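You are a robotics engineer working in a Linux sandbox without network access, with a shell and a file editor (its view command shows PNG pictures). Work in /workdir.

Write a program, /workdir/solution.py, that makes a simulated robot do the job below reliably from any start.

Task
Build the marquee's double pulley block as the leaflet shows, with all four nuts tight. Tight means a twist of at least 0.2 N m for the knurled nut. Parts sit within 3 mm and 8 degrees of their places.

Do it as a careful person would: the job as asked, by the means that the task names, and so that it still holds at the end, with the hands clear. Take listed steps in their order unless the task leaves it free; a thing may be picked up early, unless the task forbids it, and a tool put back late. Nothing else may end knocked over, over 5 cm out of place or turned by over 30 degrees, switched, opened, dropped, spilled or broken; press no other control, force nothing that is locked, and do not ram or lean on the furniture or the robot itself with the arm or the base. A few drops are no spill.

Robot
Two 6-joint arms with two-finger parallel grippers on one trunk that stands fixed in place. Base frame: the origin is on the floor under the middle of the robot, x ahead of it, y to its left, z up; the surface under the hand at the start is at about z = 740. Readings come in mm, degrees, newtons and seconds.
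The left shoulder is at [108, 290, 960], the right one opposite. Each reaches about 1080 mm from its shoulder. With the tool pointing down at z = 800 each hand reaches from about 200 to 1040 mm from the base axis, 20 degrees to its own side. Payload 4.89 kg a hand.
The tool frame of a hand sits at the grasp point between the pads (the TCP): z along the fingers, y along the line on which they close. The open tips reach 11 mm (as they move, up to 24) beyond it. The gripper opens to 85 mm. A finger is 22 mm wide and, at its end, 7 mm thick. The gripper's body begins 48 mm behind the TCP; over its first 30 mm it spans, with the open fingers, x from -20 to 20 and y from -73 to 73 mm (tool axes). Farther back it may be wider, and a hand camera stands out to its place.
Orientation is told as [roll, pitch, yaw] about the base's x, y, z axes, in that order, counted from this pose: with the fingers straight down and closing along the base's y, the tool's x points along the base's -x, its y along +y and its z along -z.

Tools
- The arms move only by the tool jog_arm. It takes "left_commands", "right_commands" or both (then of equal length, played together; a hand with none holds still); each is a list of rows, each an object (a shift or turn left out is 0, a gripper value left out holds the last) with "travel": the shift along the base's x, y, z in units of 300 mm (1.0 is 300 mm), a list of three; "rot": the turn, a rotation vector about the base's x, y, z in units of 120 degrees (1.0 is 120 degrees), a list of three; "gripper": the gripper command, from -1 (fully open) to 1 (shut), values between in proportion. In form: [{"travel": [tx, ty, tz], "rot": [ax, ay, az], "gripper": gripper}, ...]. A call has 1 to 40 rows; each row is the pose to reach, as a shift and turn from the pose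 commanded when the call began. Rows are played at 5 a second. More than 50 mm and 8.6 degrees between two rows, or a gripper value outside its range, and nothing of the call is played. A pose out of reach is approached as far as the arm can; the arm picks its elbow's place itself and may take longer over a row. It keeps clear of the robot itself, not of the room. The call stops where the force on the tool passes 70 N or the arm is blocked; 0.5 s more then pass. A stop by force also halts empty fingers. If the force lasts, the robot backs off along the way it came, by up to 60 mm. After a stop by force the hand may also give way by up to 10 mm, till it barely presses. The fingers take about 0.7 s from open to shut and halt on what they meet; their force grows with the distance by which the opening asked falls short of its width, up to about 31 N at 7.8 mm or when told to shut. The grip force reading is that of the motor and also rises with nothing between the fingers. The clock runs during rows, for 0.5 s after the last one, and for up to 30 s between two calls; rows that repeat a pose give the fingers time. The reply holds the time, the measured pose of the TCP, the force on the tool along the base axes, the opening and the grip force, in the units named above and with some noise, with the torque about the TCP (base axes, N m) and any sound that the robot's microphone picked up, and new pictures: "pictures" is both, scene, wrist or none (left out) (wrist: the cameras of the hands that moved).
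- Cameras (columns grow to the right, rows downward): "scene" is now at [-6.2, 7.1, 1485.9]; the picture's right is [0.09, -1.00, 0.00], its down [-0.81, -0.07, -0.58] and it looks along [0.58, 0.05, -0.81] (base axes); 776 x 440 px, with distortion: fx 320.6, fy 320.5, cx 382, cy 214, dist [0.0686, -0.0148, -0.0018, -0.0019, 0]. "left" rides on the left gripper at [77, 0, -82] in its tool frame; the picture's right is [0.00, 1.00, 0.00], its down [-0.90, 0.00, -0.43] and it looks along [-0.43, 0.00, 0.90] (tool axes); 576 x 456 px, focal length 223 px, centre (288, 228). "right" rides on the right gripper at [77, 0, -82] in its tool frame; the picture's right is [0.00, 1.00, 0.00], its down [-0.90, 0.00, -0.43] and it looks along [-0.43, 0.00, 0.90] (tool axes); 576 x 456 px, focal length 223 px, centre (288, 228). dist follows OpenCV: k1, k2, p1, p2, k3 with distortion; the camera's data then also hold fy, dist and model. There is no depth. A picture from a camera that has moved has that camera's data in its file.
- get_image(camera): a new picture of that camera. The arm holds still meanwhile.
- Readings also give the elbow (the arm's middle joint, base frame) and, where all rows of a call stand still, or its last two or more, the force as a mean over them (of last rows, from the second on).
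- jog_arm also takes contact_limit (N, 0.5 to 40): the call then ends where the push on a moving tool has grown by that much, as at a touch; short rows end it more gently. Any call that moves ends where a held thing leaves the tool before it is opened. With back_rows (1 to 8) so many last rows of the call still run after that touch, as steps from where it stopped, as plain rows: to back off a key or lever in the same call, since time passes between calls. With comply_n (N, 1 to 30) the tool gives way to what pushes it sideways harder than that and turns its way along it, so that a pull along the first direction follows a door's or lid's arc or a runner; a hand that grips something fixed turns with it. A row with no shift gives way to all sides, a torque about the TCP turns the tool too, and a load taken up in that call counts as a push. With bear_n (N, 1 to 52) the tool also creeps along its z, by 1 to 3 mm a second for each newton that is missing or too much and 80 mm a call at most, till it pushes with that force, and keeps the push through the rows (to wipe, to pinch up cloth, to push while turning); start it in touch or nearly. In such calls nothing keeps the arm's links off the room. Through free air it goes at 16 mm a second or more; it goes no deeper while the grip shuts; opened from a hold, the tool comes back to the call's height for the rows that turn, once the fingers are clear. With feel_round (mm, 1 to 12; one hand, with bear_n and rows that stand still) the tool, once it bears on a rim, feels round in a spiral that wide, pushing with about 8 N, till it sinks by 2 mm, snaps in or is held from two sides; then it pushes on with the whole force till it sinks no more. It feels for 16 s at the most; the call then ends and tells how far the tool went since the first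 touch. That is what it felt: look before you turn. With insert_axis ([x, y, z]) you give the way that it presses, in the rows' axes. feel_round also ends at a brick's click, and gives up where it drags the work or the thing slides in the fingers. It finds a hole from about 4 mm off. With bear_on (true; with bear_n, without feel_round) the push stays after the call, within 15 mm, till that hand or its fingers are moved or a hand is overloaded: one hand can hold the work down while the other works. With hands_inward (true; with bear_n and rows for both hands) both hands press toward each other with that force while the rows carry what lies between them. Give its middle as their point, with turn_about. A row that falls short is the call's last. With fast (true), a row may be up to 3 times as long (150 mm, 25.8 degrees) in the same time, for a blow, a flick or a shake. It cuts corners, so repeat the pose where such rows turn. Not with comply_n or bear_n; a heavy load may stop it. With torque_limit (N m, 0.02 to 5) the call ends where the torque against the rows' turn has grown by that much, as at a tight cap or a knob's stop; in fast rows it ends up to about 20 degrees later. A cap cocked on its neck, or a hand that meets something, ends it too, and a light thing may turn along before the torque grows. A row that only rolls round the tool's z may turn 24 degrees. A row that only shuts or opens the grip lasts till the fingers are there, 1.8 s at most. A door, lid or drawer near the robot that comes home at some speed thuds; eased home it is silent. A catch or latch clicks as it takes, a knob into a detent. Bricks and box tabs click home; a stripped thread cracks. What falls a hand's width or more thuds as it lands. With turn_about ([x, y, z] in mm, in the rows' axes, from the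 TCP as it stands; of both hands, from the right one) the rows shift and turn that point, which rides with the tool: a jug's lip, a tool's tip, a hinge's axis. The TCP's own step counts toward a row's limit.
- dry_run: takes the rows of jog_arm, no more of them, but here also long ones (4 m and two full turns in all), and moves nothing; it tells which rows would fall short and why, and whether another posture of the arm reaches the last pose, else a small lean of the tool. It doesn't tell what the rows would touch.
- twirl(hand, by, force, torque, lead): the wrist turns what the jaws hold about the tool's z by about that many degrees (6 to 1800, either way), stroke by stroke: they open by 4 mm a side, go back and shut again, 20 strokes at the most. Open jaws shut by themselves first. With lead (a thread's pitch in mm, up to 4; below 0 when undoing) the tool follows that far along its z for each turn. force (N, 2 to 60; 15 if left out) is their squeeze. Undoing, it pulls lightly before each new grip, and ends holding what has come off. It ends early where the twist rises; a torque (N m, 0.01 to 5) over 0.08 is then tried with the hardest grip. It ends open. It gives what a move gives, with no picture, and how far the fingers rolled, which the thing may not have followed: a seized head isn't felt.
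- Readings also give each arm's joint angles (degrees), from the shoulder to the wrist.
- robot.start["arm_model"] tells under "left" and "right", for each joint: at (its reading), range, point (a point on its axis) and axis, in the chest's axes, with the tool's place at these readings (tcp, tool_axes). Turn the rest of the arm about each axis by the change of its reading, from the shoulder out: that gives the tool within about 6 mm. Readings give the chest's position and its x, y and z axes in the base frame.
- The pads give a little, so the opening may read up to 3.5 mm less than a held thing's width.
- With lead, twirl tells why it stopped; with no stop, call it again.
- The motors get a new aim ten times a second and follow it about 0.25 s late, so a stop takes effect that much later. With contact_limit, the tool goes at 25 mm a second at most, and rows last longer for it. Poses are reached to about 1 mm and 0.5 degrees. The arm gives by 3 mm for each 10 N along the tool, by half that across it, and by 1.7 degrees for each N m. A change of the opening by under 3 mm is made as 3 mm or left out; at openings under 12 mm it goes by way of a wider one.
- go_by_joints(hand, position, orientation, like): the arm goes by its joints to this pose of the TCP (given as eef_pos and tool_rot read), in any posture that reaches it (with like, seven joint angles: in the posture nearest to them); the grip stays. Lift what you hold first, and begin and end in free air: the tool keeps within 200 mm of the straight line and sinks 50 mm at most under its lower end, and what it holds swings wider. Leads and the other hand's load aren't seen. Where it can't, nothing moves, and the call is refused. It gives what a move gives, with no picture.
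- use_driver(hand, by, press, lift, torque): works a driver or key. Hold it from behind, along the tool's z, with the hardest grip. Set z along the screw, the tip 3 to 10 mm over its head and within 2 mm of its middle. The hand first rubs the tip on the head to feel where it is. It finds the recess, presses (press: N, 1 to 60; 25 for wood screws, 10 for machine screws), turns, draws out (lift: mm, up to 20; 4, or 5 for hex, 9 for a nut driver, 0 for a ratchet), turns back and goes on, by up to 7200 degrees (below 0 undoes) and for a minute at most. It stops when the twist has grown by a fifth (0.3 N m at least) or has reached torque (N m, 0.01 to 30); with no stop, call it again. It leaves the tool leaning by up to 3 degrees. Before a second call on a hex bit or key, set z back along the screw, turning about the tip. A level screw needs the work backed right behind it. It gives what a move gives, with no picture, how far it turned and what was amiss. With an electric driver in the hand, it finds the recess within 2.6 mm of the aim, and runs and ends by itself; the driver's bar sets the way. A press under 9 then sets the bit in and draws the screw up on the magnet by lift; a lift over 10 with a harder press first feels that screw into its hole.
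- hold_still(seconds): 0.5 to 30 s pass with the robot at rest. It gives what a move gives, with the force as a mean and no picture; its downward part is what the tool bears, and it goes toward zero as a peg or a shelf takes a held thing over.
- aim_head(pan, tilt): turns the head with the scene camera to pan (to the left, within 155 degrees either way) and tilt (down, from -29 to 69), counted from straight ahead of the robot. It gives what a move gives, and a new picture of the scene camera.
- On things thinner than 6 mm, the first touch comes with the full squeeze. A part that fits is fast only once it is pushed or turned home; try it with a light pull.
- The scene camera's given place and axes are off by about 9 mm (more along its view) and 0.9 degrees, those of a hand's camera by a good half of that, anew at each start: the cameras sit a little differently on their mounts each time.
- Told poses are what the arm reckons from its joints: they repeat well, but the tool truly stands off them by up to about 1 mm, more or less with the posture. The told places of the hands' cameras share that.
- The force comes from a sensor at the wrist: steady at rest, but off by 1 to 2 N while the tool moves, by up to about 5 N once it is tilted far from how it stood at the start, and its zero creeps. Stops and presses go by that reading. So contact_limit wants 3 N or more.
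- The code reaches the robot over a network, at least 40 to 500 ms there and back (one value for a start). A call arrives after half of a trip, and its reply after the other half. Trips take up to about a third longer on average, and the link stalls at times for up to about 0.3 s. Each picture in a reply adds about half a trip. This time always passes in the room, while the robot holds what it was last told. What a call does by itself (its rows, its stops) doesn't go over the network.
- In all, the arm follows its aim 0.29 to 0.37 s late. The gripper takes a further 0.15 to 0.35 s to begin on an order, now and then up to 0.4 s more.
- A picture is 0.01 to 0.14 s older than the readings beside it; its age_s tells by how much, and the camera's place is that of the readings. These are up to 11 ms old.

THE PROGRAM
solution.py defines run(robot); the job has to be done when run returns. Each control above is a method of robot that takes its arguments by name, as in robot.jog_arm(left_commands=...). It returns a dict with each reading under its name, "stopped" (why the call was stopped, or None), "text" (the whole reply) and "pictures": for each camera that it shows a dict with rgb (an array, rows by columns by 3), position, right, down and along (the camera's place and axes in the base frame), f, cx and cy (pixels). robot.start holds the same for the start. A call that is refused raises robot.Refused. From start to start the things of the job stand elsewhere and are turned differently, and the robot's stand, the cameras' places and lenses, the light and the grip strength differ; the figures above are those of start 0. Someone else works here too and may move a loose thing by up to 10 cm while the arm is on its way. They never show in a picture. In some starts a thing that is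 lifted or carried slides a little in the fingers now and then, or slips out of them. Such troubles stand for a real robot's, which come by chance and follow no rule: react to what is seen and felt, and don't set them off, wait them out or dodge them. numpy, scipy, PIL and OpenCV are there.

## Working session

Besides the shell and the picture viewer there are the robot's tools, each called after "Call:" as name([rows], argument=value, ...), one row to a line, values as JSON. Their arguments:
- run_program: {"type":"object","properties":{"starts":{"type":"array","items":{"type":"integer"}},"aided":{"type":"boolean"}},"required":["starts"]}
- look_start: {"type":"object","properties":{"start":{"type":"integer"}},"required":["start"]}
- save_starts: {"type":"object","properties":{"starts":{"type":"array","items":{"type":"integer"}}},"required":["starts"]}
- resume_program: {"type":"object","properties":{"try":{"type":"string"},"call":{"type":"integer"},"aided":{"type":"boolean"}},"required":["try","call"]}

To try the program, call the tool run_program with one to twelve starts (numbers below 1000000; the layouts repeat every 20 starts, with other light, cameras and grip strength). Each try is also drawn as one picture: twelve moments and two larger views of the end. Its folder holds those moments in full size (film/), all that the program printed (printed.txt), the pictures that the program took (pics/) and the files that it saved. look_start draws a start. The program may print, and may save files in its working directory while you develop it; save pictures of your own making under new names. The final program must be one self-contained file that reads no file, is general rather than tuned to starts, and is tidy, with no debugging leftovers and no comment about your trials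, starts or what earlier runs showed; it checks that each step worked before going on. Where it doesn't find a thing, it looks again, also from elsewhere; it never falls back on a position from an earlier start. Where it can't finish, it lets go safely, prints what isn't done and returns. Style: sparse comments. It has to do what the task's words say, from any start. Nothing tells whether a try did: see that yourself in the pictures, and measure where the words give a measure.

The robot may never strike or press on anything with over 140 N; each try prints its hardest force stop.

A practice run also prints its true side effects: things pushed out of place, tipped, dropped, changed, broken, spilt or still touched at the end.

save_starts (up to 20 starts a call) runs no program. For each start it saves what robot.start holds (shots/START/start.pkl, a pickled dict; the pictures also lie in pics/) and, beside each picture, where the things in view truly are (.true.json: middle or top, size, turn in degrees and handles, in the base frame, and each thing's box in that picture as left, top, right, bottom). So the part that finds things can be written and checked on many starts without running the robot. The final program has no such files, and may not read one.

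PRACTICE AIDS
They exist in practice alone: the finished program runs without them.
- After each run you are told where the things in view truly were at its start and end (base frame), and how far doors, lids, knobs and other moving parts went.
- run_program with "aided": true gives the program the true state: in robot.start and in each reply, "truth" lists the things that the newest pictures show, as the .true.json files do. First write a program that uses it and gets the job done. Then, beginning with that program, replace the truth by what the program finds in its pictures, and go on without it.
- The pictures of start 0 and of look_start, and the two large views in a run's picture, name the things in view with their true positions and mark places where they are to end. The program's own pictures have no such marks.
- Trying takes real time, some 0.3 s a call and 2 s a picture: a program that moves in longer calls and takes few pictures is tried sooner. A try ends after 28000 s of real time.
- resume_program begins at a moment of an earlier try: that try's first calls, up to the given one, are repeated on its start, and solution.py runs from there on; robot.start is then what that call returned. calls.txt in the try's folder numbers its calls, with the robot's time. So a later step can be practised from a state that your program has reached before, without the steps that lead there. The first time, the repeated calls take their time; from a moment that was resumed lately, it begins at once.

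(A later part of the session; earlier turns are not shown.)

```bash
cd /workdir; cat src/c_find.py src/d_bench.py
```

```text
# ---------------------------------------------------------------- finding things

def coloured_like(view, thing):
    points = carry(thing.pose, thing.kind.face())
    points = points[view.shows(points)]
    if len(points) < 6:
        return False
    bright, red, blue = view.tint(points).T
    grey = (red > 0.08) & (red < 0.45) & (blue > -0.02)
    wood = (red > 0.42) & (red < 0.85) & (blue > -0.45) & (blue < 0.1)
    fits = {SLEEVE: grey & (bright > -0.4), SPACER: grey & (bright < -0.08), LARGE: grey & (bright > -0.15),
            SMALL: (red > 0.62) & (blue > -0.1), PLATE: grey, BASE: wood, CHEEK: wood,
            NUT: (red > 0.12) & (red < 0.8) & (blue < -0.3 + 1.6 * np.maximum(bright, 0))}
    return fits[thing.kind].mean() > 0.65


def has_hole(view, ring):
    face = np.median(view.tint(carry(ring.pose, ring.kind.face())), 0)
    change = view.tint(carry(ring.pose, [[0, 0, ring.kind.height]]))[0] - face
    return change[0] < -0.3 or change[1] < -0.1


def covers(view, thing, ring):
    """Whether the ring's middle shows where the other thing does."""
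    top, eye = carry(ring.pose, (0, 0, ring.kind.height)), view.pose[:3, 3]
    ray = top + np.arange(-60.0, 100.0, 1.5)[:, None] * (eye - top) / np.linalg.norm(eye - top)
    return thing.distance(ray).min() < 0.5


def seek(view, kind, centre, reach, foot, yaws=None, most=6):
    """The parts of one kind that a view shows near a point, best first."""
    found = []
    for rough in match(view, kind, centre, reach, foot, yaws, most):
        if rough.score < (0.5 if kind.round else 0.35) or not coloured_like(view, rough):
            continue
        if kind.round:
            thing = refine(rough, [view], STANDING, ranges=NARROW)
            good = has_hole(view, thing) and thing.score > 0.3 and thing.score + rough.score > 1.3
        else:
            start, freedom = (Block(rough.pose), (30, 30, 8, 0.5, 0.5, 20)) if kind is BASE else (rough, LOOSE)
            thing = refine(start, [view], freedom, ranges=WIDE)
            good = thing.score > 0.7 and thing.share > 0.5
        if good:
            thing.score = (thing.score + rough.score) / 2 if kind.round else thing.score
            found.append(thing)
    return sorted(found, key=lambda t: -t.score)


def spot_all(view):
    eye, table = view.pose[:3, 3], view.arm.table
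    reach = 1.15 * (eye[2] - table)
    centre = eye[:2] + 0.6 * reach * view.pose[:2, 2]
    found = [t for kind in (BASE, CHEEK, PLATE) + RINGS
             for t in seek(view, kind, centre, reach, table + 10 * (kind is PLATE), most=14 if kind.round else 4)]
    kept = []
    for thing in sorted(found, key=lambda t: -t.score - 0.01 * t.kind.radius - (not t.kind.round) - (t.kind is BASE)):
        if not any(covers(view, other, thing) for other in kept):
            kept.append(thing)
    return kept


def gather(sightings, within):
    """Groups (view, thing) pairs that are of the same part."""
    groups = []
    for view, thing in sorted(sightings, key=lambda s: -s[1].score):
        near = [g for g in groups if g[0][1].kind is thing.kind and apart(g[0][1].pose, thing.pose) < within]
        if near:
            min(near, key=lambda g: apart(g[0][1].pose, thing.pose)).append((view, thing))
        else:
            groups.append([(view, thing)])
    return groups


def calibrate(arm, views, sightings):
    """Fits the camera's mount, the table's height and the parts' places to all the views at once."""
    groups = [g for g in gather(sightings, 24) if len(g) > 1]
    things = [copy.copy(g[0][1]) for g in groups]
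    traces = [[Trace(view, seen, 1.5) for view, seen in g] for g in groups]
    for thing, own in zip(things, traces):
        for trace in own:
            trace.thing = thing
    first = 7 + 3 * len(views)
    size = first + 6 * len(things)
    shifts = np.zeros(3 * len(views))
    steadiness = np.repeat([16.0 if tilt_of(view.tool) < 3 else 2.0 for view in views], 3)
    for within in (60, 30, 12, 6, 3, 2, 1.5, 1.5, 1.5):
        if within <= 3:
            traces = [[Trace(t.view, t.thing, within) for t in own] for own in traces]
        lhs, rhs = np.eye(size) * 1e-2, np.zeros(size)

        def add(columns, slopes, misses, weights):
            lhs[np.ix_(columns, columns)] += (slopes.T * weights) @ slopes
            rhs[columns] += (slopes.T * weights) @ misses

        add(np.arange(7), np.eye(7), -np.r_[as_step(arm.mount), arm.table - TABLE_Z], [0.04] * 3 + [2] * 4)
        add(np.r_[7:first], np.eye(len(shifts)), -shifts, steadiness)
        for i, (thing, own) in enumerate(zip(things, traces)):
            at = first + 6 * i
            for trace in own:
                misses, (by_thing, by_camera) = trace.misses(), trace.slopes()
                j = 7 + 3 * views.index(trace.view)
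                add(np.r_[at:at + 6, 0:6, j:j + 3], np.c_[by_thing, by_camera, by_camera[:, :3]], misses,
                    0.2 * trace.trust(misses))
            if thing.kind.round or thing.kind is BASE:
                add([at + 2, 6], np.array([[1.0, -1.0]]), [arm.table - thing.pose[2, 3]], 10.0)
                add(np.r_[at + 3:at + 6], np.eye(3), [-np.degrees(thing.pose[2, 1]), np.degrees(thing.pose[2, 0]), 0],
                    [400, 400, 1e4 * thing.kind.round])
        step = np.linalg.solve(lhs, rhs)
        arm.mount, arm.table = arm.mount @ nudge(step[:6]), arm.table + step[6]
        shifts += step[7:first]
        for view, change in zip(views, step[7:first].reshape(-1, 3)):
            view.told = view.told @ frame(change)
        for thing, change in zip(things, step[first:].reshape(-1, 6)):
            thing.pose = thing.pose @ nudge(change)
    for thing, own in zip(things, traces):
        thing.score = sum(trace.quality() > 0.7 for trace in own)
    return [thing for thing in things if thing.score >= 2]


# ---------------------------------------------------------------- the table and what is on it

def is_bare(tint):
    return (abs(tint[..., 1]) < 0.11) & (abs(tint[..., 2] + 0.03) < 0.14)


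def is_gone(view, thing):
    points = carry(thing.pose, thing.kind.face())
    return np.mean(view.shows(points) & is_bare(view.tint(points))) > 0.75


class Floor:
    """A map of where the table has been seen bare."""
    CELL = 4.0

    def __init__(self):
        self.grid = level_grid((600, 0), 800, TABLE_Z, self.CELL)[70:-70]
        self.bare = np.zeros(self.grid.shape[:2], bool)
        self.white = self.bare.copy()

    def add(self, view):
        eye = view.pose[:3, 3]
        steep = np.linalg.norm(self.grid[..., :2] - eye[:2], axis=-1) < 1.7 * (eye[2] - TABLE_Z)
        shown, tint = steep & view.shows(self.grid), view.tint(self.grid)
        self.bare |= ndimage.binary_opening(shown & is_bare(tint))
        self.white |= shown & (tint[..., 0] > -0.1) & (abs(tint[..., 1] - 0.28) < 0.17) & (tint[..., 2] > 0.05)

    def leaflet(self):
        """The leaflet, from the longest straight border of bare table with white beyond it; or None."""
        card = self.white & ~self.bare
        border = self.grid[:-2][self.bare[:-2] & (card[1:-1] | card[2:])]
        best = (0, 0.0, None)
        for yaw in np.arange(-60.0, 60.0, 0.5):
            turned = carry(frame(yaw=-yaw), border)
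            counts, limits = np.histogram(turned[:, 0], np.arange(0.0, 1300.0, 2.0))
            counts = np.convolve(counts, np.ones(5), "same")
            if counts.max() > best[0]:
                best = (counts.max(), yaw, turned[abs(turned[:, 0] - limits[counts.argmax()] - 1) < 6])
        count, yaw, foot = best
        if count < 60:
            return None
        low, high = foot[:, 1].min(), foot[:, 1].max()
        unseen = max(0.0, 420 - (high - low))
        pose = frame(yaw=yaw) @ frame((foot[:, 0].mean() + 3, (low + high) / 2, TABLE_Z))
        return Leaflet(pose, (high - low) / 2 + unseen + 5)

    def free_places(self, kind, solids, wish, yaws, margin):
        """Poses for a part with a margin of free table round it, the nearest to a point first."""
        free = ndimage.binary_fill_holes(self.bare)
        for solid in solids:
            for height in (3, 18):
                free &= solid.distance(self.grid + (0, 0, height)) > 1
        room = ndimage.distance_transform_edt(np.pad(free, 1))[1:-1, 1:-1] * self.CELL
        spots = self.grid[::4, ::4][room[::4, ::4] > kind.radius + margin]
        spine = np.linspace(kind.discs[0, 0], kind.discs[-1, 0], 8)
        for at in spots[np.argsort(np.linalg.norm(spots[:, :2] - wish[:2], axis=1))]:
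            for yaw in yaws:
                cells = (carry(frame(at, yaw), np.outer(spine, (1, 0, 0))) - self.grid[0, 0])[:, :2] / self.CELL
                if (ndimage.map_coordinates(room, cells.T, order=0) > kind.half_width(spine) + margin).all():
                    yield frame(at, yaw)


class Bench:
    """What is known to stand on the table."""

    def __init__(self):
        self.floor, self.loose = Floor(), []
        self.block = self.rack = self.leaflet = None

    def solids(self, but=None):
        return [s for s in [self.block, self.rack, self.leaflet] + self.loose if s and s is not but]

    def all_of(self, kind):
        return [thing for thing in self.loose if thing.kind is kind]

    def forget(self, thing):
        self.loose = [other for other in self.loose if other is not thing]

    def enter(self, seen, view=None):
        middle = carry(seen.pose, (0, 0, seen.kind.height / 2))
        if self.leaflet and self.leaflet.distance(middle) < 0:
            return
        if seen.kind is BASE:
            self.block = self.block or seen
            return
        if self.block and not seen.kind.round and apart(self.block.pose, seen.pose) < 45:
            return
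        same = [t for t in self.all_of(seen.kind) if not seen.kind.round or apart(t.pose, seen.pose) < 15]
        if same:
            same[0].pose = seen.pose
        elif not seen.kind.round or not any(covers(view, s, seen) if view else s.distance(middle) < 0
                                            for s in self.solids()):
            self.loose.append(seen)
        if seen.kind is PLATE and not self.rack and seen.pose[2, 3] > TABLE_Z + 8:
            self.rack = Boxes(frame((*seen.pose[:2, 3], TABLE_Z + 16), yaw_of(seen.pose)), REST)

    def update(self, view):
        self.floor.add(view)
        self.loose = [thing for thing in self.loose if not is_gone(view, thing)]
        for seen in spot_all(view):
            if not any(covers(view, other, seen) for other in (self.block, view.load) if other):
                self.enter(seen, view)

    def locate_block(self, views):
        """Fits the block to the views, seeking it afresh if it has been moved. Tells whether it was found."""
        table = views[0].arm.table
        top = [p for p in [Thing(BASE, np.eye(4))] + self.block.parts if not p.kind.round][-1]

        def guesses():
            yield self.block.pose
            for rough in match(views[0], top.kind, self.block.pose[:2, 3], 150, table + top.pose[2, 3], most=3):
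                yield rough.pose

        for guess in guesses():
            fit = refine(self.block.at(frame((*guess[:2, 3], table), yaw_of(guess))), views, LYING, ranges=WIDE)
            log("block", fit.pose[:3, 3], yaw_of(fit.pose), "q", fit.score, fit.share)  # DEV
            if fit.score > 0.6 and fit.share > 0.25:
                self.block = fit
                return True
        return False
```

```bash
cd /workdir; cat src/e_arm.py; sed -n 1,330p src/f_build.py
```

```text
# ---------------------------------------------------------------- arms

class Trouble(Exception):
    """A step didn't work out."""


class Arm:
    def __init__(self, robot, name):
        self.robot, self.name = robot, name
        self.side = 1 if name == "left" else -1
        self.shoulder = np.array([60.0, 420.0 * self.side])
        self.home = frame((400, 520 * self.side, 1020)) @ DOWN
        self.mount, self.table = np.eye(4), TABLE_Z
        self.held, self.bearing = None, False
        self.note(robot.start)
        self.aim = self.pose

    def note(self, reply):
        roll, pitch, yaw = reply[self.name + "_tool_rot"]
        self.pose = frame(reply[self.name + "_eef_pos"], yaw, pitch, roll) @ DOWN
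        self.force = np.array(reply.get(self.name + "_mean force", reply[self.name + "_contact_force"]), float)
        self.moment = np.array(reply[self.name + "_moment"], float)
        self.width = reply[self.name + "_grip_width"]
        self.squeezing = reply[self.name + "_gripper_force"] > 2
        self.stopped = reply["stopped"]
        return reply

    def stretch(self, point):
        return np.linalg.norm(point[..., :2] - self.shoulder, axis=-1)

    def reaches(self, point, spare=0.0):
        return (self.stretch(point) > 265 + spare) & (self.stretch(point) < 880 - spare)

    def within_reach(self, pose):
        out, pose = self.stretch(pose[:3, 3]), pose.copy()
        pose[:2, 3] = self.shoulder + (pose[:2, 3] - self.shoulder) * np.clip(out, 270, 875) / out
        return pose

    def easy_yaw(self, point):
        """The yaw at which the wrist stands in the middle of its range."""
        dx, dy = point[:2] - self.shoulder
        return np.degrees(np.arctan2(dy, dx) + self.side * np.arcsin(min(1.0, 133 / np.hypot(dx, dy))))

    def twist(self, pose):
        return wrap(yaw_of(pose) - self.easy_yaw(pose[:3, 3]))

    def twisted(self, point, twist):
        return frame(point, self.easy_yaw(point) + twist) @ DOWN

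    def jog(self, steps, width=None, **options):
        """Plays rows of a shift and a turn from the aim, and keeps track of where that leaves the aim."""
        rows = [{"travel": (step[:3] / 300).tolist(), "rot": (step[3:] / 120).tolist()} for step in steps]
        if width is not None:
            rows[0]["gripper"] = float(np.clip(1 - width / 42.5, -1, 1))
        self.note(self.robot.jog_arm(**{self.name + "_commands": rows}, **options))
        goal = nudge(np.r_[0, 0, 0, steps[-1][3:]]) @ self.aim
        goal[:3, 3] = self.aim[:3, 3] + steps[-1][:3]
        off = as_step(inverse(goal) @ self.pose)
        loaded = np.linalg.norm(self.force) > 3.5 and np.linalg.norm(off[:3]) < 15 and not self.stopped
        self.aim = goal if loaded else goal @ nudge(off * np.where(abs(off) > 1.3, 1.0, 0.25))

    def go(self, *poses, width=None, stride=45.0, rest=2, **options):
        """Moves in straight lines through the poses, then stands for rest rows."""
        path, last = [], self.aim
        for pose in poses:
            shift = pose[:3, 3] - last[:3, 3]
            turn = as_step(pose @ inverse(last))[3:]
            count = max(1, int(np.ceil(max(np.linalg.norm(shift) / stride, np.linalg.norm(turn) / 7.8))))
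            for part in np.arange(1, count + 1) / count:
                between = nudge(np.r_[0, 0, 0, part * turn]) @ last
                between[:3, 3] = last[:3, 3] + part * shift
                path.append(between)
            last = pose
        while path:
            piece, path = path[:22], path[22:]
            piece += [last] * (0 if path else rest)
            steps = [np.r_[(pose - self.aim)[:3, 3], as_step(pose @ inverse(self.aim))[3:]] for pose in piece]
            self.jog(steps, width, **options)
            if self.stopped:
                return

    def grip(self, width):
        self.jog([np.zeros(6)] * 3, width)

    def roll(self, angle, width, sink=0.0, step=24.0, **options):
        """Sets the grip, then turns clockwise about the vertical while sinking. Gives the angle reached."""
        before = self.twist(self.pose)
        parts = np.linspace(0, 1, int(np.ceil(abs(angle) / step)) + 1)
        self.jog([part * np.array([0, 0, -sink, 0, 0, -angle]) for part in [*parts, 1]], width, fast=step > 8, **options)
        return before - self.twist(self.pose)

    def travel(self, goal, height, **options):
        """Goes up to a height, across, with the wrist turning within its range, and to the goal."""
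        start, end = self.aim[:3, 3], goal[:3, 3]
        yaws = [self.easy_yaw(pose[:3, 3]) + self.twist(pose) for pose in (self.aim, goal)]
        start, end = np.r_[start[:2], max(height, start[2])], np.r_[end[:2], max(height, end[2])]
        way = [raised(self.aim, start[2] - self.aim[2, 3])] * bool(start[2] > self.aim[2, 3] + 1)
        count = int(max(abs(yaws[1] - yaws[0]) / 90, np.linalg.norm(end - start) / 180)) + 1
        for part in np.arange(1, count) / count:
            way.append(self.within_reach(frame(start + part * (end - start), np.interp(part, (0, 1), yaws)) @ DOWN))
        way += [raised(goal, end[2] - goal[2, 3])] * bool(end[2] > goal[2, 3] + 1)
        self.go(*way, goal, **options)
        if np.linalg.norm((goal - self.pose)[:3, 3]) > 12:
            raise Trouble(f"the {self.name} hand was stopped on its way ({self.stopped})")

    def lower(self, goal, limit, stride=5.0):
        """Goes on to the goal unless the hand meets something. Gives the distance that is left."""
        left = np.inf
        while True:
            self.go(goal, stride=stride, contact_limit=limit)
            before, left = left, np.linalg.norm((goal - self.pose)[:3, 3])
            if not self.stopped or left < 1.2 or left > before - 0.7:
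                return left

    def look(self):
        return View(self, self.robot.get_image(camera=self.name)["pictures"][self.name])


# ---------------------------------------------------------------- the job

# part, bolt, height of its foot over that of the block
STEPS = [(SLEEVE, 1, 12.0), (SLEEVE, 2, 12.0),
         (LARGE, 1, 12.0), (SMALL, 2, 12.0), (SPACER, 0, 12.0), (SPACER, 3, 12.0), (PLATE, 1, 28.7),
         (LARGE, 1, 32.7), (SMALL, 2, 32.7), (SPACER, 0, 32.7), (SPACER, 3, 32.7), (CHEEK, 1, 49.4),
         (NUT, 1, 61.4), (NUT, 2, 61.4), (NUT, 0, 61.4), (NUT, 3, 61.4)]
SLEEVE_TOP = 48.2
PITCH, TORQUE, PROOF = 1.25, 0.32, 0.25
NUT_OPEN = 35.0
CRUISE = TABLE_Z + 130
PECKS = [(0, 0), (-1, 0), (1, 0), (0, 1), (0, -1), (-1.3, 1.3), (1.3, -1.3), (1.3, 1.3), (-1.3, -1.3), (-2.2, 0), (2.2, 0)]


def grip_width(kind, x=0.0):
    """The opening with the 22 mm wide pads centred at x."""
    return 2 * kind.half_width(np.clip(0.0, x - 11, x + 11))


def grips_on(kind, spare=0.0):
    """Tool poses in the part's frame; spare is the free height under the part."""
    if kind.round:
        z = tip_reach(grip_width(kind)) + max(2.5, kind.height - 16)
        return [frame((0, 0, z), yaw) @ DOWN for yaw in range(0, 360, 10)]
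    tips = max(1.2 - spare, kind.height - 10)
    places = (0, -8, 8, 25, 40) if kind is PLATE else (8, 0, -8, 25, 40)
    return [frame((x, 0, tip_reach(grip_width(kind, x)) + tips), yaw) @ DOWN for x in places for yaw in (0, 180)]


class Builder:
    def __init__(self, robot):
        self.robot, self.bench = robot, Bench()
        self.arms = [Arm(robot, "left"), Arm(robot, "right")]
        self.lost_at, self.tried_on, self.tight = None, None, []

    def park(self, arm):
        if np.linalg.norm((arm.pose - arm.home)[:3, 3]) > 15:
            arm.travel(arm.home, CRUISE + 20)

    def move(self, arm, goal, **options):
        for other in self.arms:
            if other is not arm and not other.bearing:
                self.park(other)
        arm.travel(goal, CRUISE, **options)

    def look_from(self, arm, at, yaw=0.0, pitch=0.0):
        pose = arm.within_reach(frame(at, yaw, pitch) @ DOWN)
        leaflet = self.bench.leaflet
        while leaflet and leaflet.distance(carry(pose, hand_points(85))).min() < 20:
            pose = frame(-20 * leaflet.pose[:3, 0]) @ pose
        self.move(arm, pose, width=None if arm.held else 85)
        return arm.look()

    # -------- looking round

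    def survey(self, arm):
        bench, side = self.bench, arm.side
        views = [self.look_from(arm, (x, y * side, TABLE_Z + 190), pitch=pitch)
                 for x, y, pitch in ((380, 360, 12), (620, 330, -20), (620, 60, -20), (380, 80, 12))]
        for view in views:
            bench.floor.add(view)
        bench.leaflet = bench.floor.leaflet()
        sightings = [(view, thing) for view in views for thing in spot_all(view)]
        if not sightings:
            raise Trouble("no parts are to be seen")
        x, y = np.median([thing.pose[:2, 3] for _, thing in sightings], 0)
        at = np.array([np.clip(x, 420, 560), side * np.clip(side * y, 0, 300), TABLE_Z + 160])
        for turn in (-100, 0, 100):
            views.append(self.look_from(arm, at, arm.easy_yaw(at) + turn))
            sightings += [(views[-1], thing) for thing in spot_all(views[-1])]
        things = calibrate(arm, views, sightings)
        log("CAL", arm.name, as_step(arm.mount), arm.table, len(things))  # DEV
        return views, things

    def take_stock(self):
        bench = self.bench
        surveys = [self.survey(arm) for arm in self.arms[::-1]]
        views = [view for own, _ in surveys for view in own]
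        bench.floor = Floor()
        for view in views:
            bench.floor.add(view)
        bench.leaflet = bench.floor.leaflet()
        things = [thing for _, own in surveys for thing in own]
        for thing in sorted(things, key=lambda t: (t.kind is not BASE, t.kind.round, -t.score)):
            bench.enter(thing)
        for view in views:
            bench.update(view)
        if not bench.block and not self.search(lambda: bench.block):
            raise Trouble("the bolted cheek isn't to be seen")

    def search(self, found, near=None):
        """Looks round a point, or all over the table, until found() holds. Tells whether it does."""
        if near is None:
            spots = [(x, y) for i, y in enumerate(range(-480, 600, 150)) for x in (330, 500, 670)[::(-1) ** i]]
        else:
            spots = near[:2] + np.array([(30, 0), (30, 110), (30, -110), (140, 0), (-70, 0)])
        for spot in spots:
            at = np.r_[spot, TABLE_Z + 150]
            arm = min(self.arms, key=lambda a: abs(a.stretch(at) - 450) - 150 * (apart(a.pose, a.home) > 15))
            self.bench.update(self.look_from(arm, at))
            if found():
                return True
        return False

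    # -------- planning

    def rate(self, arm, tool, width, solids):
        """How good a pose of the hand is: its clearance in mm, up to 8, less a little for strain."""
        if not arm.reaches(tool[:3, 3]) or abs(arm.twist(tool)) > 160:
            return -np.inf
        strain = abs(arm.twist(tool)) / 100 + max(0.0, abs(arm.stretch(tool[:3, 3]) - 560) - 230) / 30
        return clearance(tool, width, solids, 8.0) - strain

    def ratings(self, arm, kind, pose, grips, solids):
        return np.array([self.rate(arm, pose @ grip, grip_width(kind, grip[0, 3]) + 10, solids)
                         - 0.3 * (i // 2) * (not kind.round) for i, grip in enumerate(grips)])

    def plan(self, thing, goal, arms):
        """The best (rating, arm, grip) to take a thing and bring it to the goal."""
        kind, plans = thing.kind, []
        for arm in arms:
            grips = grips_on(kind, thing.pose[2, 3] - arm.table)
            taking = self.ratings(arm, kind, thing.pose, grips, self.bench.solids(but=thing))
            laying = self.ratings(arm, kind, goal, grips, self.bench.solids(but=thing))
            laying = laying.max() if kind.round else laying
            both = np.minimum(taking, laying) + 0.2 * (taking + laying)
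            plans.append((both.max(), arm, grips[both.argmax()]))
        return max(plans, key=lambda p: p[0])

    def uncover(self, kind):
        """Seeks a part: round where one was lost, under the drilled cheek if that lies askew, then all over."""
        bench = self.bench
        if self.lost_at is not None and self.search(lambda: bench.all_of(kind), self.lost_at):
            return
        for cheek in bench.all_of(CHEEK):
            if tilt_of(cheek.pose) > 3:
                under = carry(cheek.pose, (26, 0, 0))
                self.shift(cheek, lambda pose: cheek.at(pose).distance(under) > 90)
                if self.search(lambda: bench.all_of(kind), under):
                    return
        if not self.search(lambda: bench.all_of(kind)):
            raise Trouble(f"no {kind.name} is to be seen")

    def choose(self, kind, goal):
        """The arm and the part to use. Hands a part over by way of the table, or clears it, where needed."""
        bench = self.bench
        for cleared in (False, False, True):
            if not bench.all_of(kind):
                self.uncover(kind)
            plans = [(*self.plan(thing, goal, self.arms), thing) for thing in bench.all_of(kind)]
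            rating, arm, grip, thing = max(plans, key=lambda p: p[0] + (apart(p[1].pose, p[1].home) > 15))
            log("plans", [(round(float(p[0]), 1), p[1].name, p[3].pose[:3, 3]) for p in plans])  # DEV
            in_way = [other for other in bench.loose if other is not thing
                      and clearance(thing.pose @ grip, grip_width(kind) + 6, [other], 1.0) < -1.5]
            if rating == -np.inf:
                self.shift(thing, lambda pose: self.plan(thing.at(pose), goal, self.arms)[0] > 0)
            elif in_way and not cleared:
                self.shift(in_way[0], lambda pose: True)
            else:
                return arm, thing
        raise Trouble(f"no hand can bring a {kind.name} to its place")

    # -------- taking

    def find_again(self, view, thing):
        kind, others = thing.kind, [s for s in self.bench.solids(but=thing) if s.distance(thing.pose[:3, 3]) < 90]
        if kind.round:
            foot = view.arm.table if thing.pose[2, 3] < TABLE_Z + 4 else thing.pose[2, 3]
            rough = match(view, kind, thing.pose[:2, 3], 8, foot, most=1)
            fit = refine((rough or [thing])[0], [view], STANDING, others, NARROW)
        else:
            fit = refine(thing, [view], LOOSE, ranges=WIDE)
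        log("found", kind.name, as_step(fit.pose), fit.score, fit.share)  # DEV
        if fit.score < 0.6 or fit.share < 0.4 or is_gone(view, fit):
            self.lost_at = thing.pose[:3, 3]
            self.bench.forget(thing)
            self.bench.update(view)
            raise Trouble(f"the {kind.name} is no longer where it was seen")
        thing.pose = fit.pose

    def take(self, arm, thing, goal):
        kind, bench = thing.kind, self.bench
        grip = self.plan(thing, goal, [arm])[2]
        over = frame((*(thing.pose @ grip)[:2, 3], CRUISE), yaw_of(thing.pose @ grip)) @ DOWN
        self.move(arm, over, width=min(85, grip_width(kind) + 30))
        view = arm.look()
        bench.update(view)
        self.find_again(view, thing)
        rating, _, grip = self.plan(thing, goal, [arm])
        width = grip_width(kind, grip[0, 3])
        back = frame((0, 0, -24))
        self.move(arm, thing.pose @ grip @ back, width=width + (10 if rating > 0 else 6))
        self.find_again(arm.look(), thing)
        grasp = thing.pose @ grip
        if apart(grasp @ back, arm.aim) > 1:
            arm.go(grasp @ back)
        if arm.lower(grasp, 6) > 2:
            raise Trouble(f"the fingers met something beside the {kind.name}")
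        arm.grip(0)
        bench.forget(thing)
        self.lost_at = thing.pose[:3, 3]
        if abs(arm.width - width + 0.3) > 2:
            raise Trouble(f"the fingers closed to {arm.width:.1f} mm on what should be a {kind.name}")
        arm.held = thing.at(inverse(arm.pose) @ thing.pose)
        self.measure_held(arm, [arm.look()], STANDING if kind.round else LOOSE)

    def measure_held(self, arm, views, freedom):
        fits = [refine(arm.held.at(view.tool @ arm.held.pose), [view], freedom) for view in views]
        steps = [as_step(inverse(view.tool @ arm.held.pose) @ fit.pose) for view, fit in zip(views, fits)]
        log("held", as_step(DOWN @ arm.held.pose), "+", *steps, "q", *[f.score for f in fits], fits[0].share)  # DEV
        if min(fit.score for fit in fits) < 0.45:
            raise Trouble(f"the {arm.held.kind.name} doesn't sit in the fingers as it should")
        arm.held.pose = arm.held.pose @ nudge(steps[-1])
        return np.linalg.norm(steps[-1][:3])

    def let_go(self, arm):
        if arm.squeezing:
            arm.grip(arm.width + 9)
        arm.held, arm.bearing = None, False
        if arm.aim[2, 3] < CRUISE:
            arm.go(raised(arm.aim, CRUISE - arm.aim[2, 3]), stride=30)

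    def set_down(self, arm, suits=lambda pose: True):
        """Puts the held part on the nearest free place of the table that suits."""
        bench, held = self.bench, arm.held
        height = BOLT_TOP + 25
        if arm.lower(raised(arm.aim, max(1.0, arm.table + height - (arm.aim @ held.pose)[2, 3])), 12) > 3:
            raise Trouble(f"the {held.kind.name} doesn't come up")
        for _ in range(3):
            now = arm.pose @ held.pose
            yaws = yaw_of(now) + np.array([0, 30, -30, 60, -60, 90, -90])
            places = bench.floor.free_places(held.kind, bench.solids(), now[:3, 3], yaws, 24)
            place = next((pose for pose in places if arm.reaches(pose[:3, 3], 20) and suits(pose)
                          and self.rate(arm, pose @ inverse(held.pose), round(arm.width) + 10, bench.solids()) > 3), None)
            if place is None:
                break
            tool = place @ inverse(held.pose)
            self.move(arm, raised(tool, height), stride=30)
            bench.update(arm.look())
            if min(s.distance(carry(place, held.kind.rims[:, :3] * (1, 1, 0.2))).min() for s in bench.solids()) > 12:
                arm.go(raised(tool, 30), stride=20)
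                arm.lower(raised(tool, -4), 5, stride=3)
                bench.loose.append(held.at(place))
                self.let_go(arm)
                return
        raise Trouble(f"there is no free place for the {held.kind.name}")

    def shift(self, thing, suits):
        rating, arm, _ = self.plan(thing, thing.pose, self.arms)
        if rating == -np.inf:
            raise Trouble(f"no hand reaches the {thing.kind.name}")
        self.take(arm, thing, thing.pose)
        self.set_down(arm, suits)

    def free_hands(self):
        for arm in sorted(self.arms, key=lambda a: a.bearing):
            if arm.held:
                arm.grip(0)
                self.lost_at = arm.pose[:3, 3]
            if arm.held and arm.width > 8:
                self.set_down(arm)
            if arm.bearing:
                self.park(self.arms[arm is self.arms[0]])
            self.let_go(arm)

    def attempt(self, step, *arguments):
        for tries_left in range(7, -1, -1):
            try:
                self.free_hands()
                return step(*arguments)
            except (Trouble, self.robot.Refused) as trouble:
                log("TROUBLE", trouble)  # DEV
                if not tries_left:
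                    raise
                print(f"Trying again: {trouble}.")

    # -------- fitting

    def find_block(self, arm, views):
        """Fits the block to the views. If it isn't there, seeks it from higher up, and the step must begin anew."""
        bench, before = self.bench, self.bench.block.pose
        if bench.locate_block(views):
            if apart(before, bench.block.pose) < 15 and abs(wrap(yaw_of(before) - yaw_of(bench.block.pose))) < 10:
                return
        else:
            middle = carry(before, (27, 0, 200))
            for step in ((40, 0, 0), (0, 120, 0), (0, -120, 0), (-80, 0, 0)):
                if bench.locate_block([self.look_from(arm, middle + step)]):
                    break
        raise Trouble("the block isn't where it was")

    def gap_under(self, view, part):
        """How far over its seat a part sits on its bolt, or None if it isn't there."""
        block = self.bench.block
        seat = block.pose @ part.pose
        play = (1.0, 1.0, 3, 0.01, 0.01, 0.01) if part.kind in (LARGE, SMALL) else (0.01, 0.01, 3, 0.01, 0.01, 0.01)
        play = play if part.kind.round else (0.1, 0.1, 3, 1, 2, 0.3)
        for gaps in (np.arange(0, 10, 3), np.arange(12, BOLT_TOP + 2 - part.pose[2, 3], 3)):
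            fit = max((refine(part.at(raised(seat, gap)), [view], play, [block]) for gap in gaps), key=lambda f: f.score)
            log("GAP", as_step(inverse(seat) @ fit.pose), fit.score, fit.share)  # DEV
            if fit.score > 0.6 and fit.share > 0.4:
                return fit.pose[2, 3] - seat[2, 3]
        return None

    def thread_on(self, arm, part):
        """Brings the held part down over the bolts to its seat."""
        bench, kind = self.bench, part.kind
        seat, turn = part.pose[2, 3], np.eye(4)
        if kind.round:
            turns = [frame(yaw=yaw) for yaw in range(0, 360, 10)]
            tools = [bench.block.pose @ part.pose @ t @ inverse(arm.held.pose) for t in turns]
            middle = carry(bench.block.pose, (27, 0, 0))
            turn = turns[np.argmax([self.rate(arm, tool, arm.width + 10, bench.solids())
                                    - np.linalg.norm((carry(tool, CAMERA_AT) - middle)[:2]) / 50 for tool in tools])]

        def tool_at(height, shift=(0, 0)):
            pose = bench.block.pose @ raised(part.pose, height - seat) @ turn @ inverse(arm.held.pose)
            return pose @ frame((*shift, 0))

        self.tried_on = part
        self.move(arm, tool_at(BOLT_TOP + 25, (0, 0 if kind.round else 70)), stride=30)
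        views = []
        for side in (0,) if kind.round else (70, -70):
            arm.go(arm.within_reach(tool_at(BOLT_TOP + (8 if kind.round else 12), (0, side))), stride=25)
            views.append(arm.look())
        if self.measure_held(arm, views, STANDING if kind.round else LOOSE) > 1.0 and kind.round:
            raise Trouble(f"the {kind.name} slid in the fingers")
        self.find_block(arm, views)
        arm.go(tool_at(BOLT_TOP + 8), tool_at(BOLT_TOP + 2.5), stride=20)
        shift = self.pass_rim(arm, tool_at, BOLT_TOP)
```

```bash
cd /workdir; sed -n '331,$p' src/f_build.py
```

```text
        if kind in (LARGE, SMALL, PLATE):
            if arm.lower(tool_at(SLEEVE_TOP + 2.5, shift), 7) > 2:
                raise Trouble(f"the {kind.name} stuck on the way down")
            shift = self.pass_rim(arm, tool_at, SLEEVE_TOP, shift)
        left = arm.lower(tool_at(BOLT_TOP - 8 if kind is NUT else seat, shift), 7)
        log("SEAT", kind.name, left)  # DEV
        if left > 2:
            raise Trouble(f"the {kind.name} stuck on the way down")

    def pass_rim(self, arm, tool_at, height, centre=(0, 0)):
        """Tries round a centre till the held part slips over a rim at this height. Gives the shift that did it."""
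        free = arm.force[2]
        for i, shift in enumerate(np.add(PECKS, centre)):
            if i:
                arm.go(raised(arm.aim, 6), tool_at(height + 2.5, shift), stride=3)
            arm.go(tool_at(height - 3.5, shift), stride=1.5)
            log("PROBE", arm.held.kind.name, height, shift, arm.force[2] - free, as_step(inverse(arm.aim) @ arm.pose))  # DEV
            if arm.force[2] - free < 3.5:
                return shift
        raise Trouble(f"the {arm.held.kind.name} didn't go on")

    def inspect(self, part):
        """Looks at a part's place on the block. Gives the arm that looked and the gap under the part."""
        at = np.r_[(self.bench.block.pose @ part.pose)[:2, 3], CRUISE]
        arm = max(self.arms, key=lambda a: (a.reaches(at), -np.linalg.norm(a.pose[:3, 3] - at)))
        for turn in (None, -50, 50):
            there = turn is None and np.linalg.norm(arm.pose[:3, 3] - at) < 45
            view = arm.look() if there else self.look_from(arm, at, arm.easy_yaw(at) + (turn or 0))
            self.find_block(arm, [view])
            gap = self.gap_under(view, part)
            if gap is not None:
                break
        return arm, gap

    def fit(self, part):
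        bench, kind = self.bench, part.kind
        log("=====", kind.name, part.pose[:3, 3])  # DEV
        arm, gap = self.inspect(part) if self.tried_on is part else (None, None)
        self.tried_on = None if gap is None else part
        if gap is None or gap > (9 if kind is NUT else 2):
            goal = bench.block.pose @ part.pose
            arm, thing = self.choose(kind, goal) if gap is None else (arm, part.at(raised(goal, gap)))
            self.take(arm, thing, goal)
            self.thread_on(arm, part)
        if kind is NUT:
            self.run_down(arm, part)
        self.let_go(arm)
        gap = self.inspect(part)[1]
        if gap is None or gap > 2:
            raise Trouble(f"the {kind.name} isn't on its seat")
        bench.block.parts.append(part)

    # -------- nuts

    def nut_gap(self, arm, nut):
        view = arm.look()
        self.find_block(arm, [view])
        gap = self.gap_under(view, nut)
        if gap is None:
            raise Trouble("the nut isn't to be seen on its bolt")
        return gap

    def nut_grasp(self, nut, gap=0.0):
        return carry(self.bench.block.pose @ nut.pose, (0, 0, tip_reach(grip_width(NUT)) + 3 + max(gap, 0.0)))

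    def stroke(self, arm, point, solids, longest):
        """The twist to begin at and the length of the longest stroke that keeps the hand clear."""
        twists = np.arange(-150, 151, 10)
        room = [clearance(arm.twisted(point, twist), NUT_OPEN, solids, 40.0) for twist in twists]
        for count in range(longest // 10, 3, -1):
            windows = [(min(room[i - count:i + 1]) - abs(twists[i] - 5 * count) / 50, twists[i])
                       for i in range(count, len(twists))]
            if max(windows)[0] > 8:
                log("stroke", max(windows), count)  # DEV
                return max(windows)[1], 10 * count
        raise Trouble("there is no room to turn the nut")

    def run_down(self, arm, nut):
        """Spins the nut down, with a light grip, to its seat."""
        arm.grip(NUT_OPEN)
        arm.held = None
        for _ in range(4):
            gap = self.nut_gap(arm, nut)
            if gap < 1.0:
                return
            first, length = self.stroke(arm, self.nut_grasp(nut), self.bench.solids(but=self.bench.block), 290)
            gap = min(gap + 0.3, 7.4)
            while gap > 0.1:
                arm.roll(arm.twist(arm.aim) - first, NUT_OPEN)
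                start = arm.twisted(self.nut_grasp(nut, gap), first)
                if np.linalg.norm((start - arm.aim)[:3, 3]) > 0.7:
                    arm.lower(start, 6)
                sink = min(gap, length / 360 * PITCH)
                arm.roll(sink / PITCH * 360, grip_width(NUT) - 3, sink, torque_limit=0.12)
                gap = 0.0 if arm.stopped else gap - sink
            arm.grip(NUT_OPEN)
        raise Trouble("the nut doesn't run down")

    def square_up(self):
        """Lays the block crosswise and in the open, unless it lies so, where a hand can work on either end."""
        bench = self.bench

        def handy(pose):
            ends = sorted(carry(pose, [(BOLTS[0], 0, 0), (BOLTS[3], 0, 0)]), key=lambda end: -end[1])
            middle = np.mean(ends, 0)
            return (abs(abs(yaw_of(pose)) - 90) < 25 and abs(middle[1]) < 160
                    and all(arm.reaches(point, 50) for arm, end in zip(self.arms, ends) for point in (end, middle))
                    and (not bench.leaflet or bench.leaflet.distance(ends).min() > 80))

        if handy(bench.block.pose):
            return
        places = bench.floor.free_places(PLATE, bench.solids(but=bench.block), bench.block.pose[:3, 3],
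                                         [np.copysign(90, yaw_of(bench.block.pose))], 25)
        goal = next((pose for pose in places if all(handy(frame(step) @ pose) for step in ((15, 15, 0), (15, -15, 0)))), None)
        if goal is None:
            return
        grips = [raised(grip, 42) for grip in grips_on(CHEEK)[:2]]
        _, arm, grip = max(((sum(self.rate(arm, pose @ grip, 75, bench.solids(but=bench.block))
                                 for pose in (bench.block.pose, goal)), arm, grip)
                            for arm in self.arms for grip in grips), key=lambda way: way[0])
        self.move(arm, raised(bench.block.pose @ grip, 60), width=78)
        self.find_block(arm, [arm.look()])
        arm.go(raised(bench.block.pose @ grip, 30))
        if arm.lower(bench.block.pose @ grip, 6) > 2:
            raise Trouble("the fingers met something beside the block")
        arm.grip(0)
        arm.go(raised(arm.aim, 22), raised(goal @ grip, 22), stride=12)
        bench.block.pose = arm.pose @ inverse(grip)
        arm.lower(raised(arm.aim, arm.table - bench.block.pose[2, 3] - 1), 6, stride=3)
        arm.grip(78)
        self.let_go(arm)
        if not bench.locate_block([arm.look()]) or not handy(bench.block.pose):
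            raise Trouble("the block didn't come to lie crosswise")

    def hold_end(self, bolt):
        """Takes hold of the top cheek by an end bolt, leaning outward. Gives the arm that does."""
        bench, outward = self.bench, np.sign(BOLTS[bolt])
        arm = max(self.arms, key=lambda a: a.side * outward * bench.block.pose[1, 0])
        width = grip_width(CHEEK, BOLTS[bolt] - 2 * outward)
        grip = frame((BOLTS[bolt] - 5 * outward, 0, 48), 90 - 90 * outward, 45) @ DOWN @ frame((0, 0, -tip_reach(width)))
        self.move(arm, raised(bench.block.pose @ grip, 50), width=width + 16)
        self.find_block(arm, [arm.look()])
        arm.go(raised(bench.block.pose @ grip, 30))
        if arm.lower(bench.block.pose @ grip, 7) > 2:
            raise Trouble("the fingers met something beside the block")
        arm.grip(width - 6)
        arm.bearing = True
        if abs(arm.width - width) > 3.5:
            raise Trouble("the holding hand didn't get hold of the block")
        return arm

    def tighten(self, arm, nut, holder):
        solids = self.bench.solids(but=self.bench.block) + [Boxes(holder.pose, hand_boxes(holder.width))]
        first, length = self.stroke(arm, self.nut_grasp(nut), solids, 240)
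        self.move(arm, arm.twisted(self.nut_grasp(nut, 20), first), width=NUT_OPEN)
        self.nut_gap(arm, nut)
        if arm.lower(arm.twisted(self.nut_grasp(nut), first), 6) > 2:
            raise Trouble("the fingers met something beside the nut")
        for torque in (TORQUE,) * (600 // length) + (0.28, 0.28, PROOF, PROOF):
            arm.roll(length, 0, step=12, torque_limit=torque)
            firm = arm.stopped
            arm.roll(max(arm.twist(arm.aim) - first, -30 if firm else -length), NUT_OPEN)
            if firm:
                arm.roll(15, 0, step=2.5, torque_limit=PROOF)
                if arm.stopped and "torque" in arm.stopped:
                    self.let_go(arm)
                    return
                arm.roll(arm.twist(arm.aim) - first, NUT_OPEN)
        raise Trouble("a nut doesn't get tight")

    def tighten_half(self, held_bolt):
        """Tightens the two nuts that are the farthest from an end bolt, while the other hand holds that end."""
        nuts = [part for part in self.bench.block.parts if part.kind is NUT and part not in self.tight
                and abs(part.pose[0, 3] - BOLTS[held_bolt]) > 80]
        log("===== tighten", held_bolt)  # DEV
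        self.square_up()
        holder = self.hold_end(held_bolt)
        for nut in nuts:
            self.tighten(self.arms[holder is self.arms[0]], nut, holder)
            self.tight.append(nut)

    def build(self):
        self.attempt(self.take_stock)
        self.robot.stock()  # DEV
        for kind, bolt, seat in STEPS:
            self.attempt(self.fit, Thing(kind, frame((BOLTS[bolt], 0, seat))))
        if len(self.bench.block.parts) < 13: return  # DEV
        for held_bolt in (3, 0):
            self.attempt(self.tighten_half, held_bolt)


def run(robot):
    robot = Rec(robot)  # DEV
    builder = Builder(robot)
    robot.watch(builder)  # DEV
    builder.take_stock = robot.resume(globals()) or builder.take_stock  # DEV
    try:
        builder.build()
    except (Trouble, robot.Refused) as trouble:
        print(f"Stopped: {trouble}.")
    builder.attempt(lambda: [builder.park(arm) for arm in builder.arms])
```

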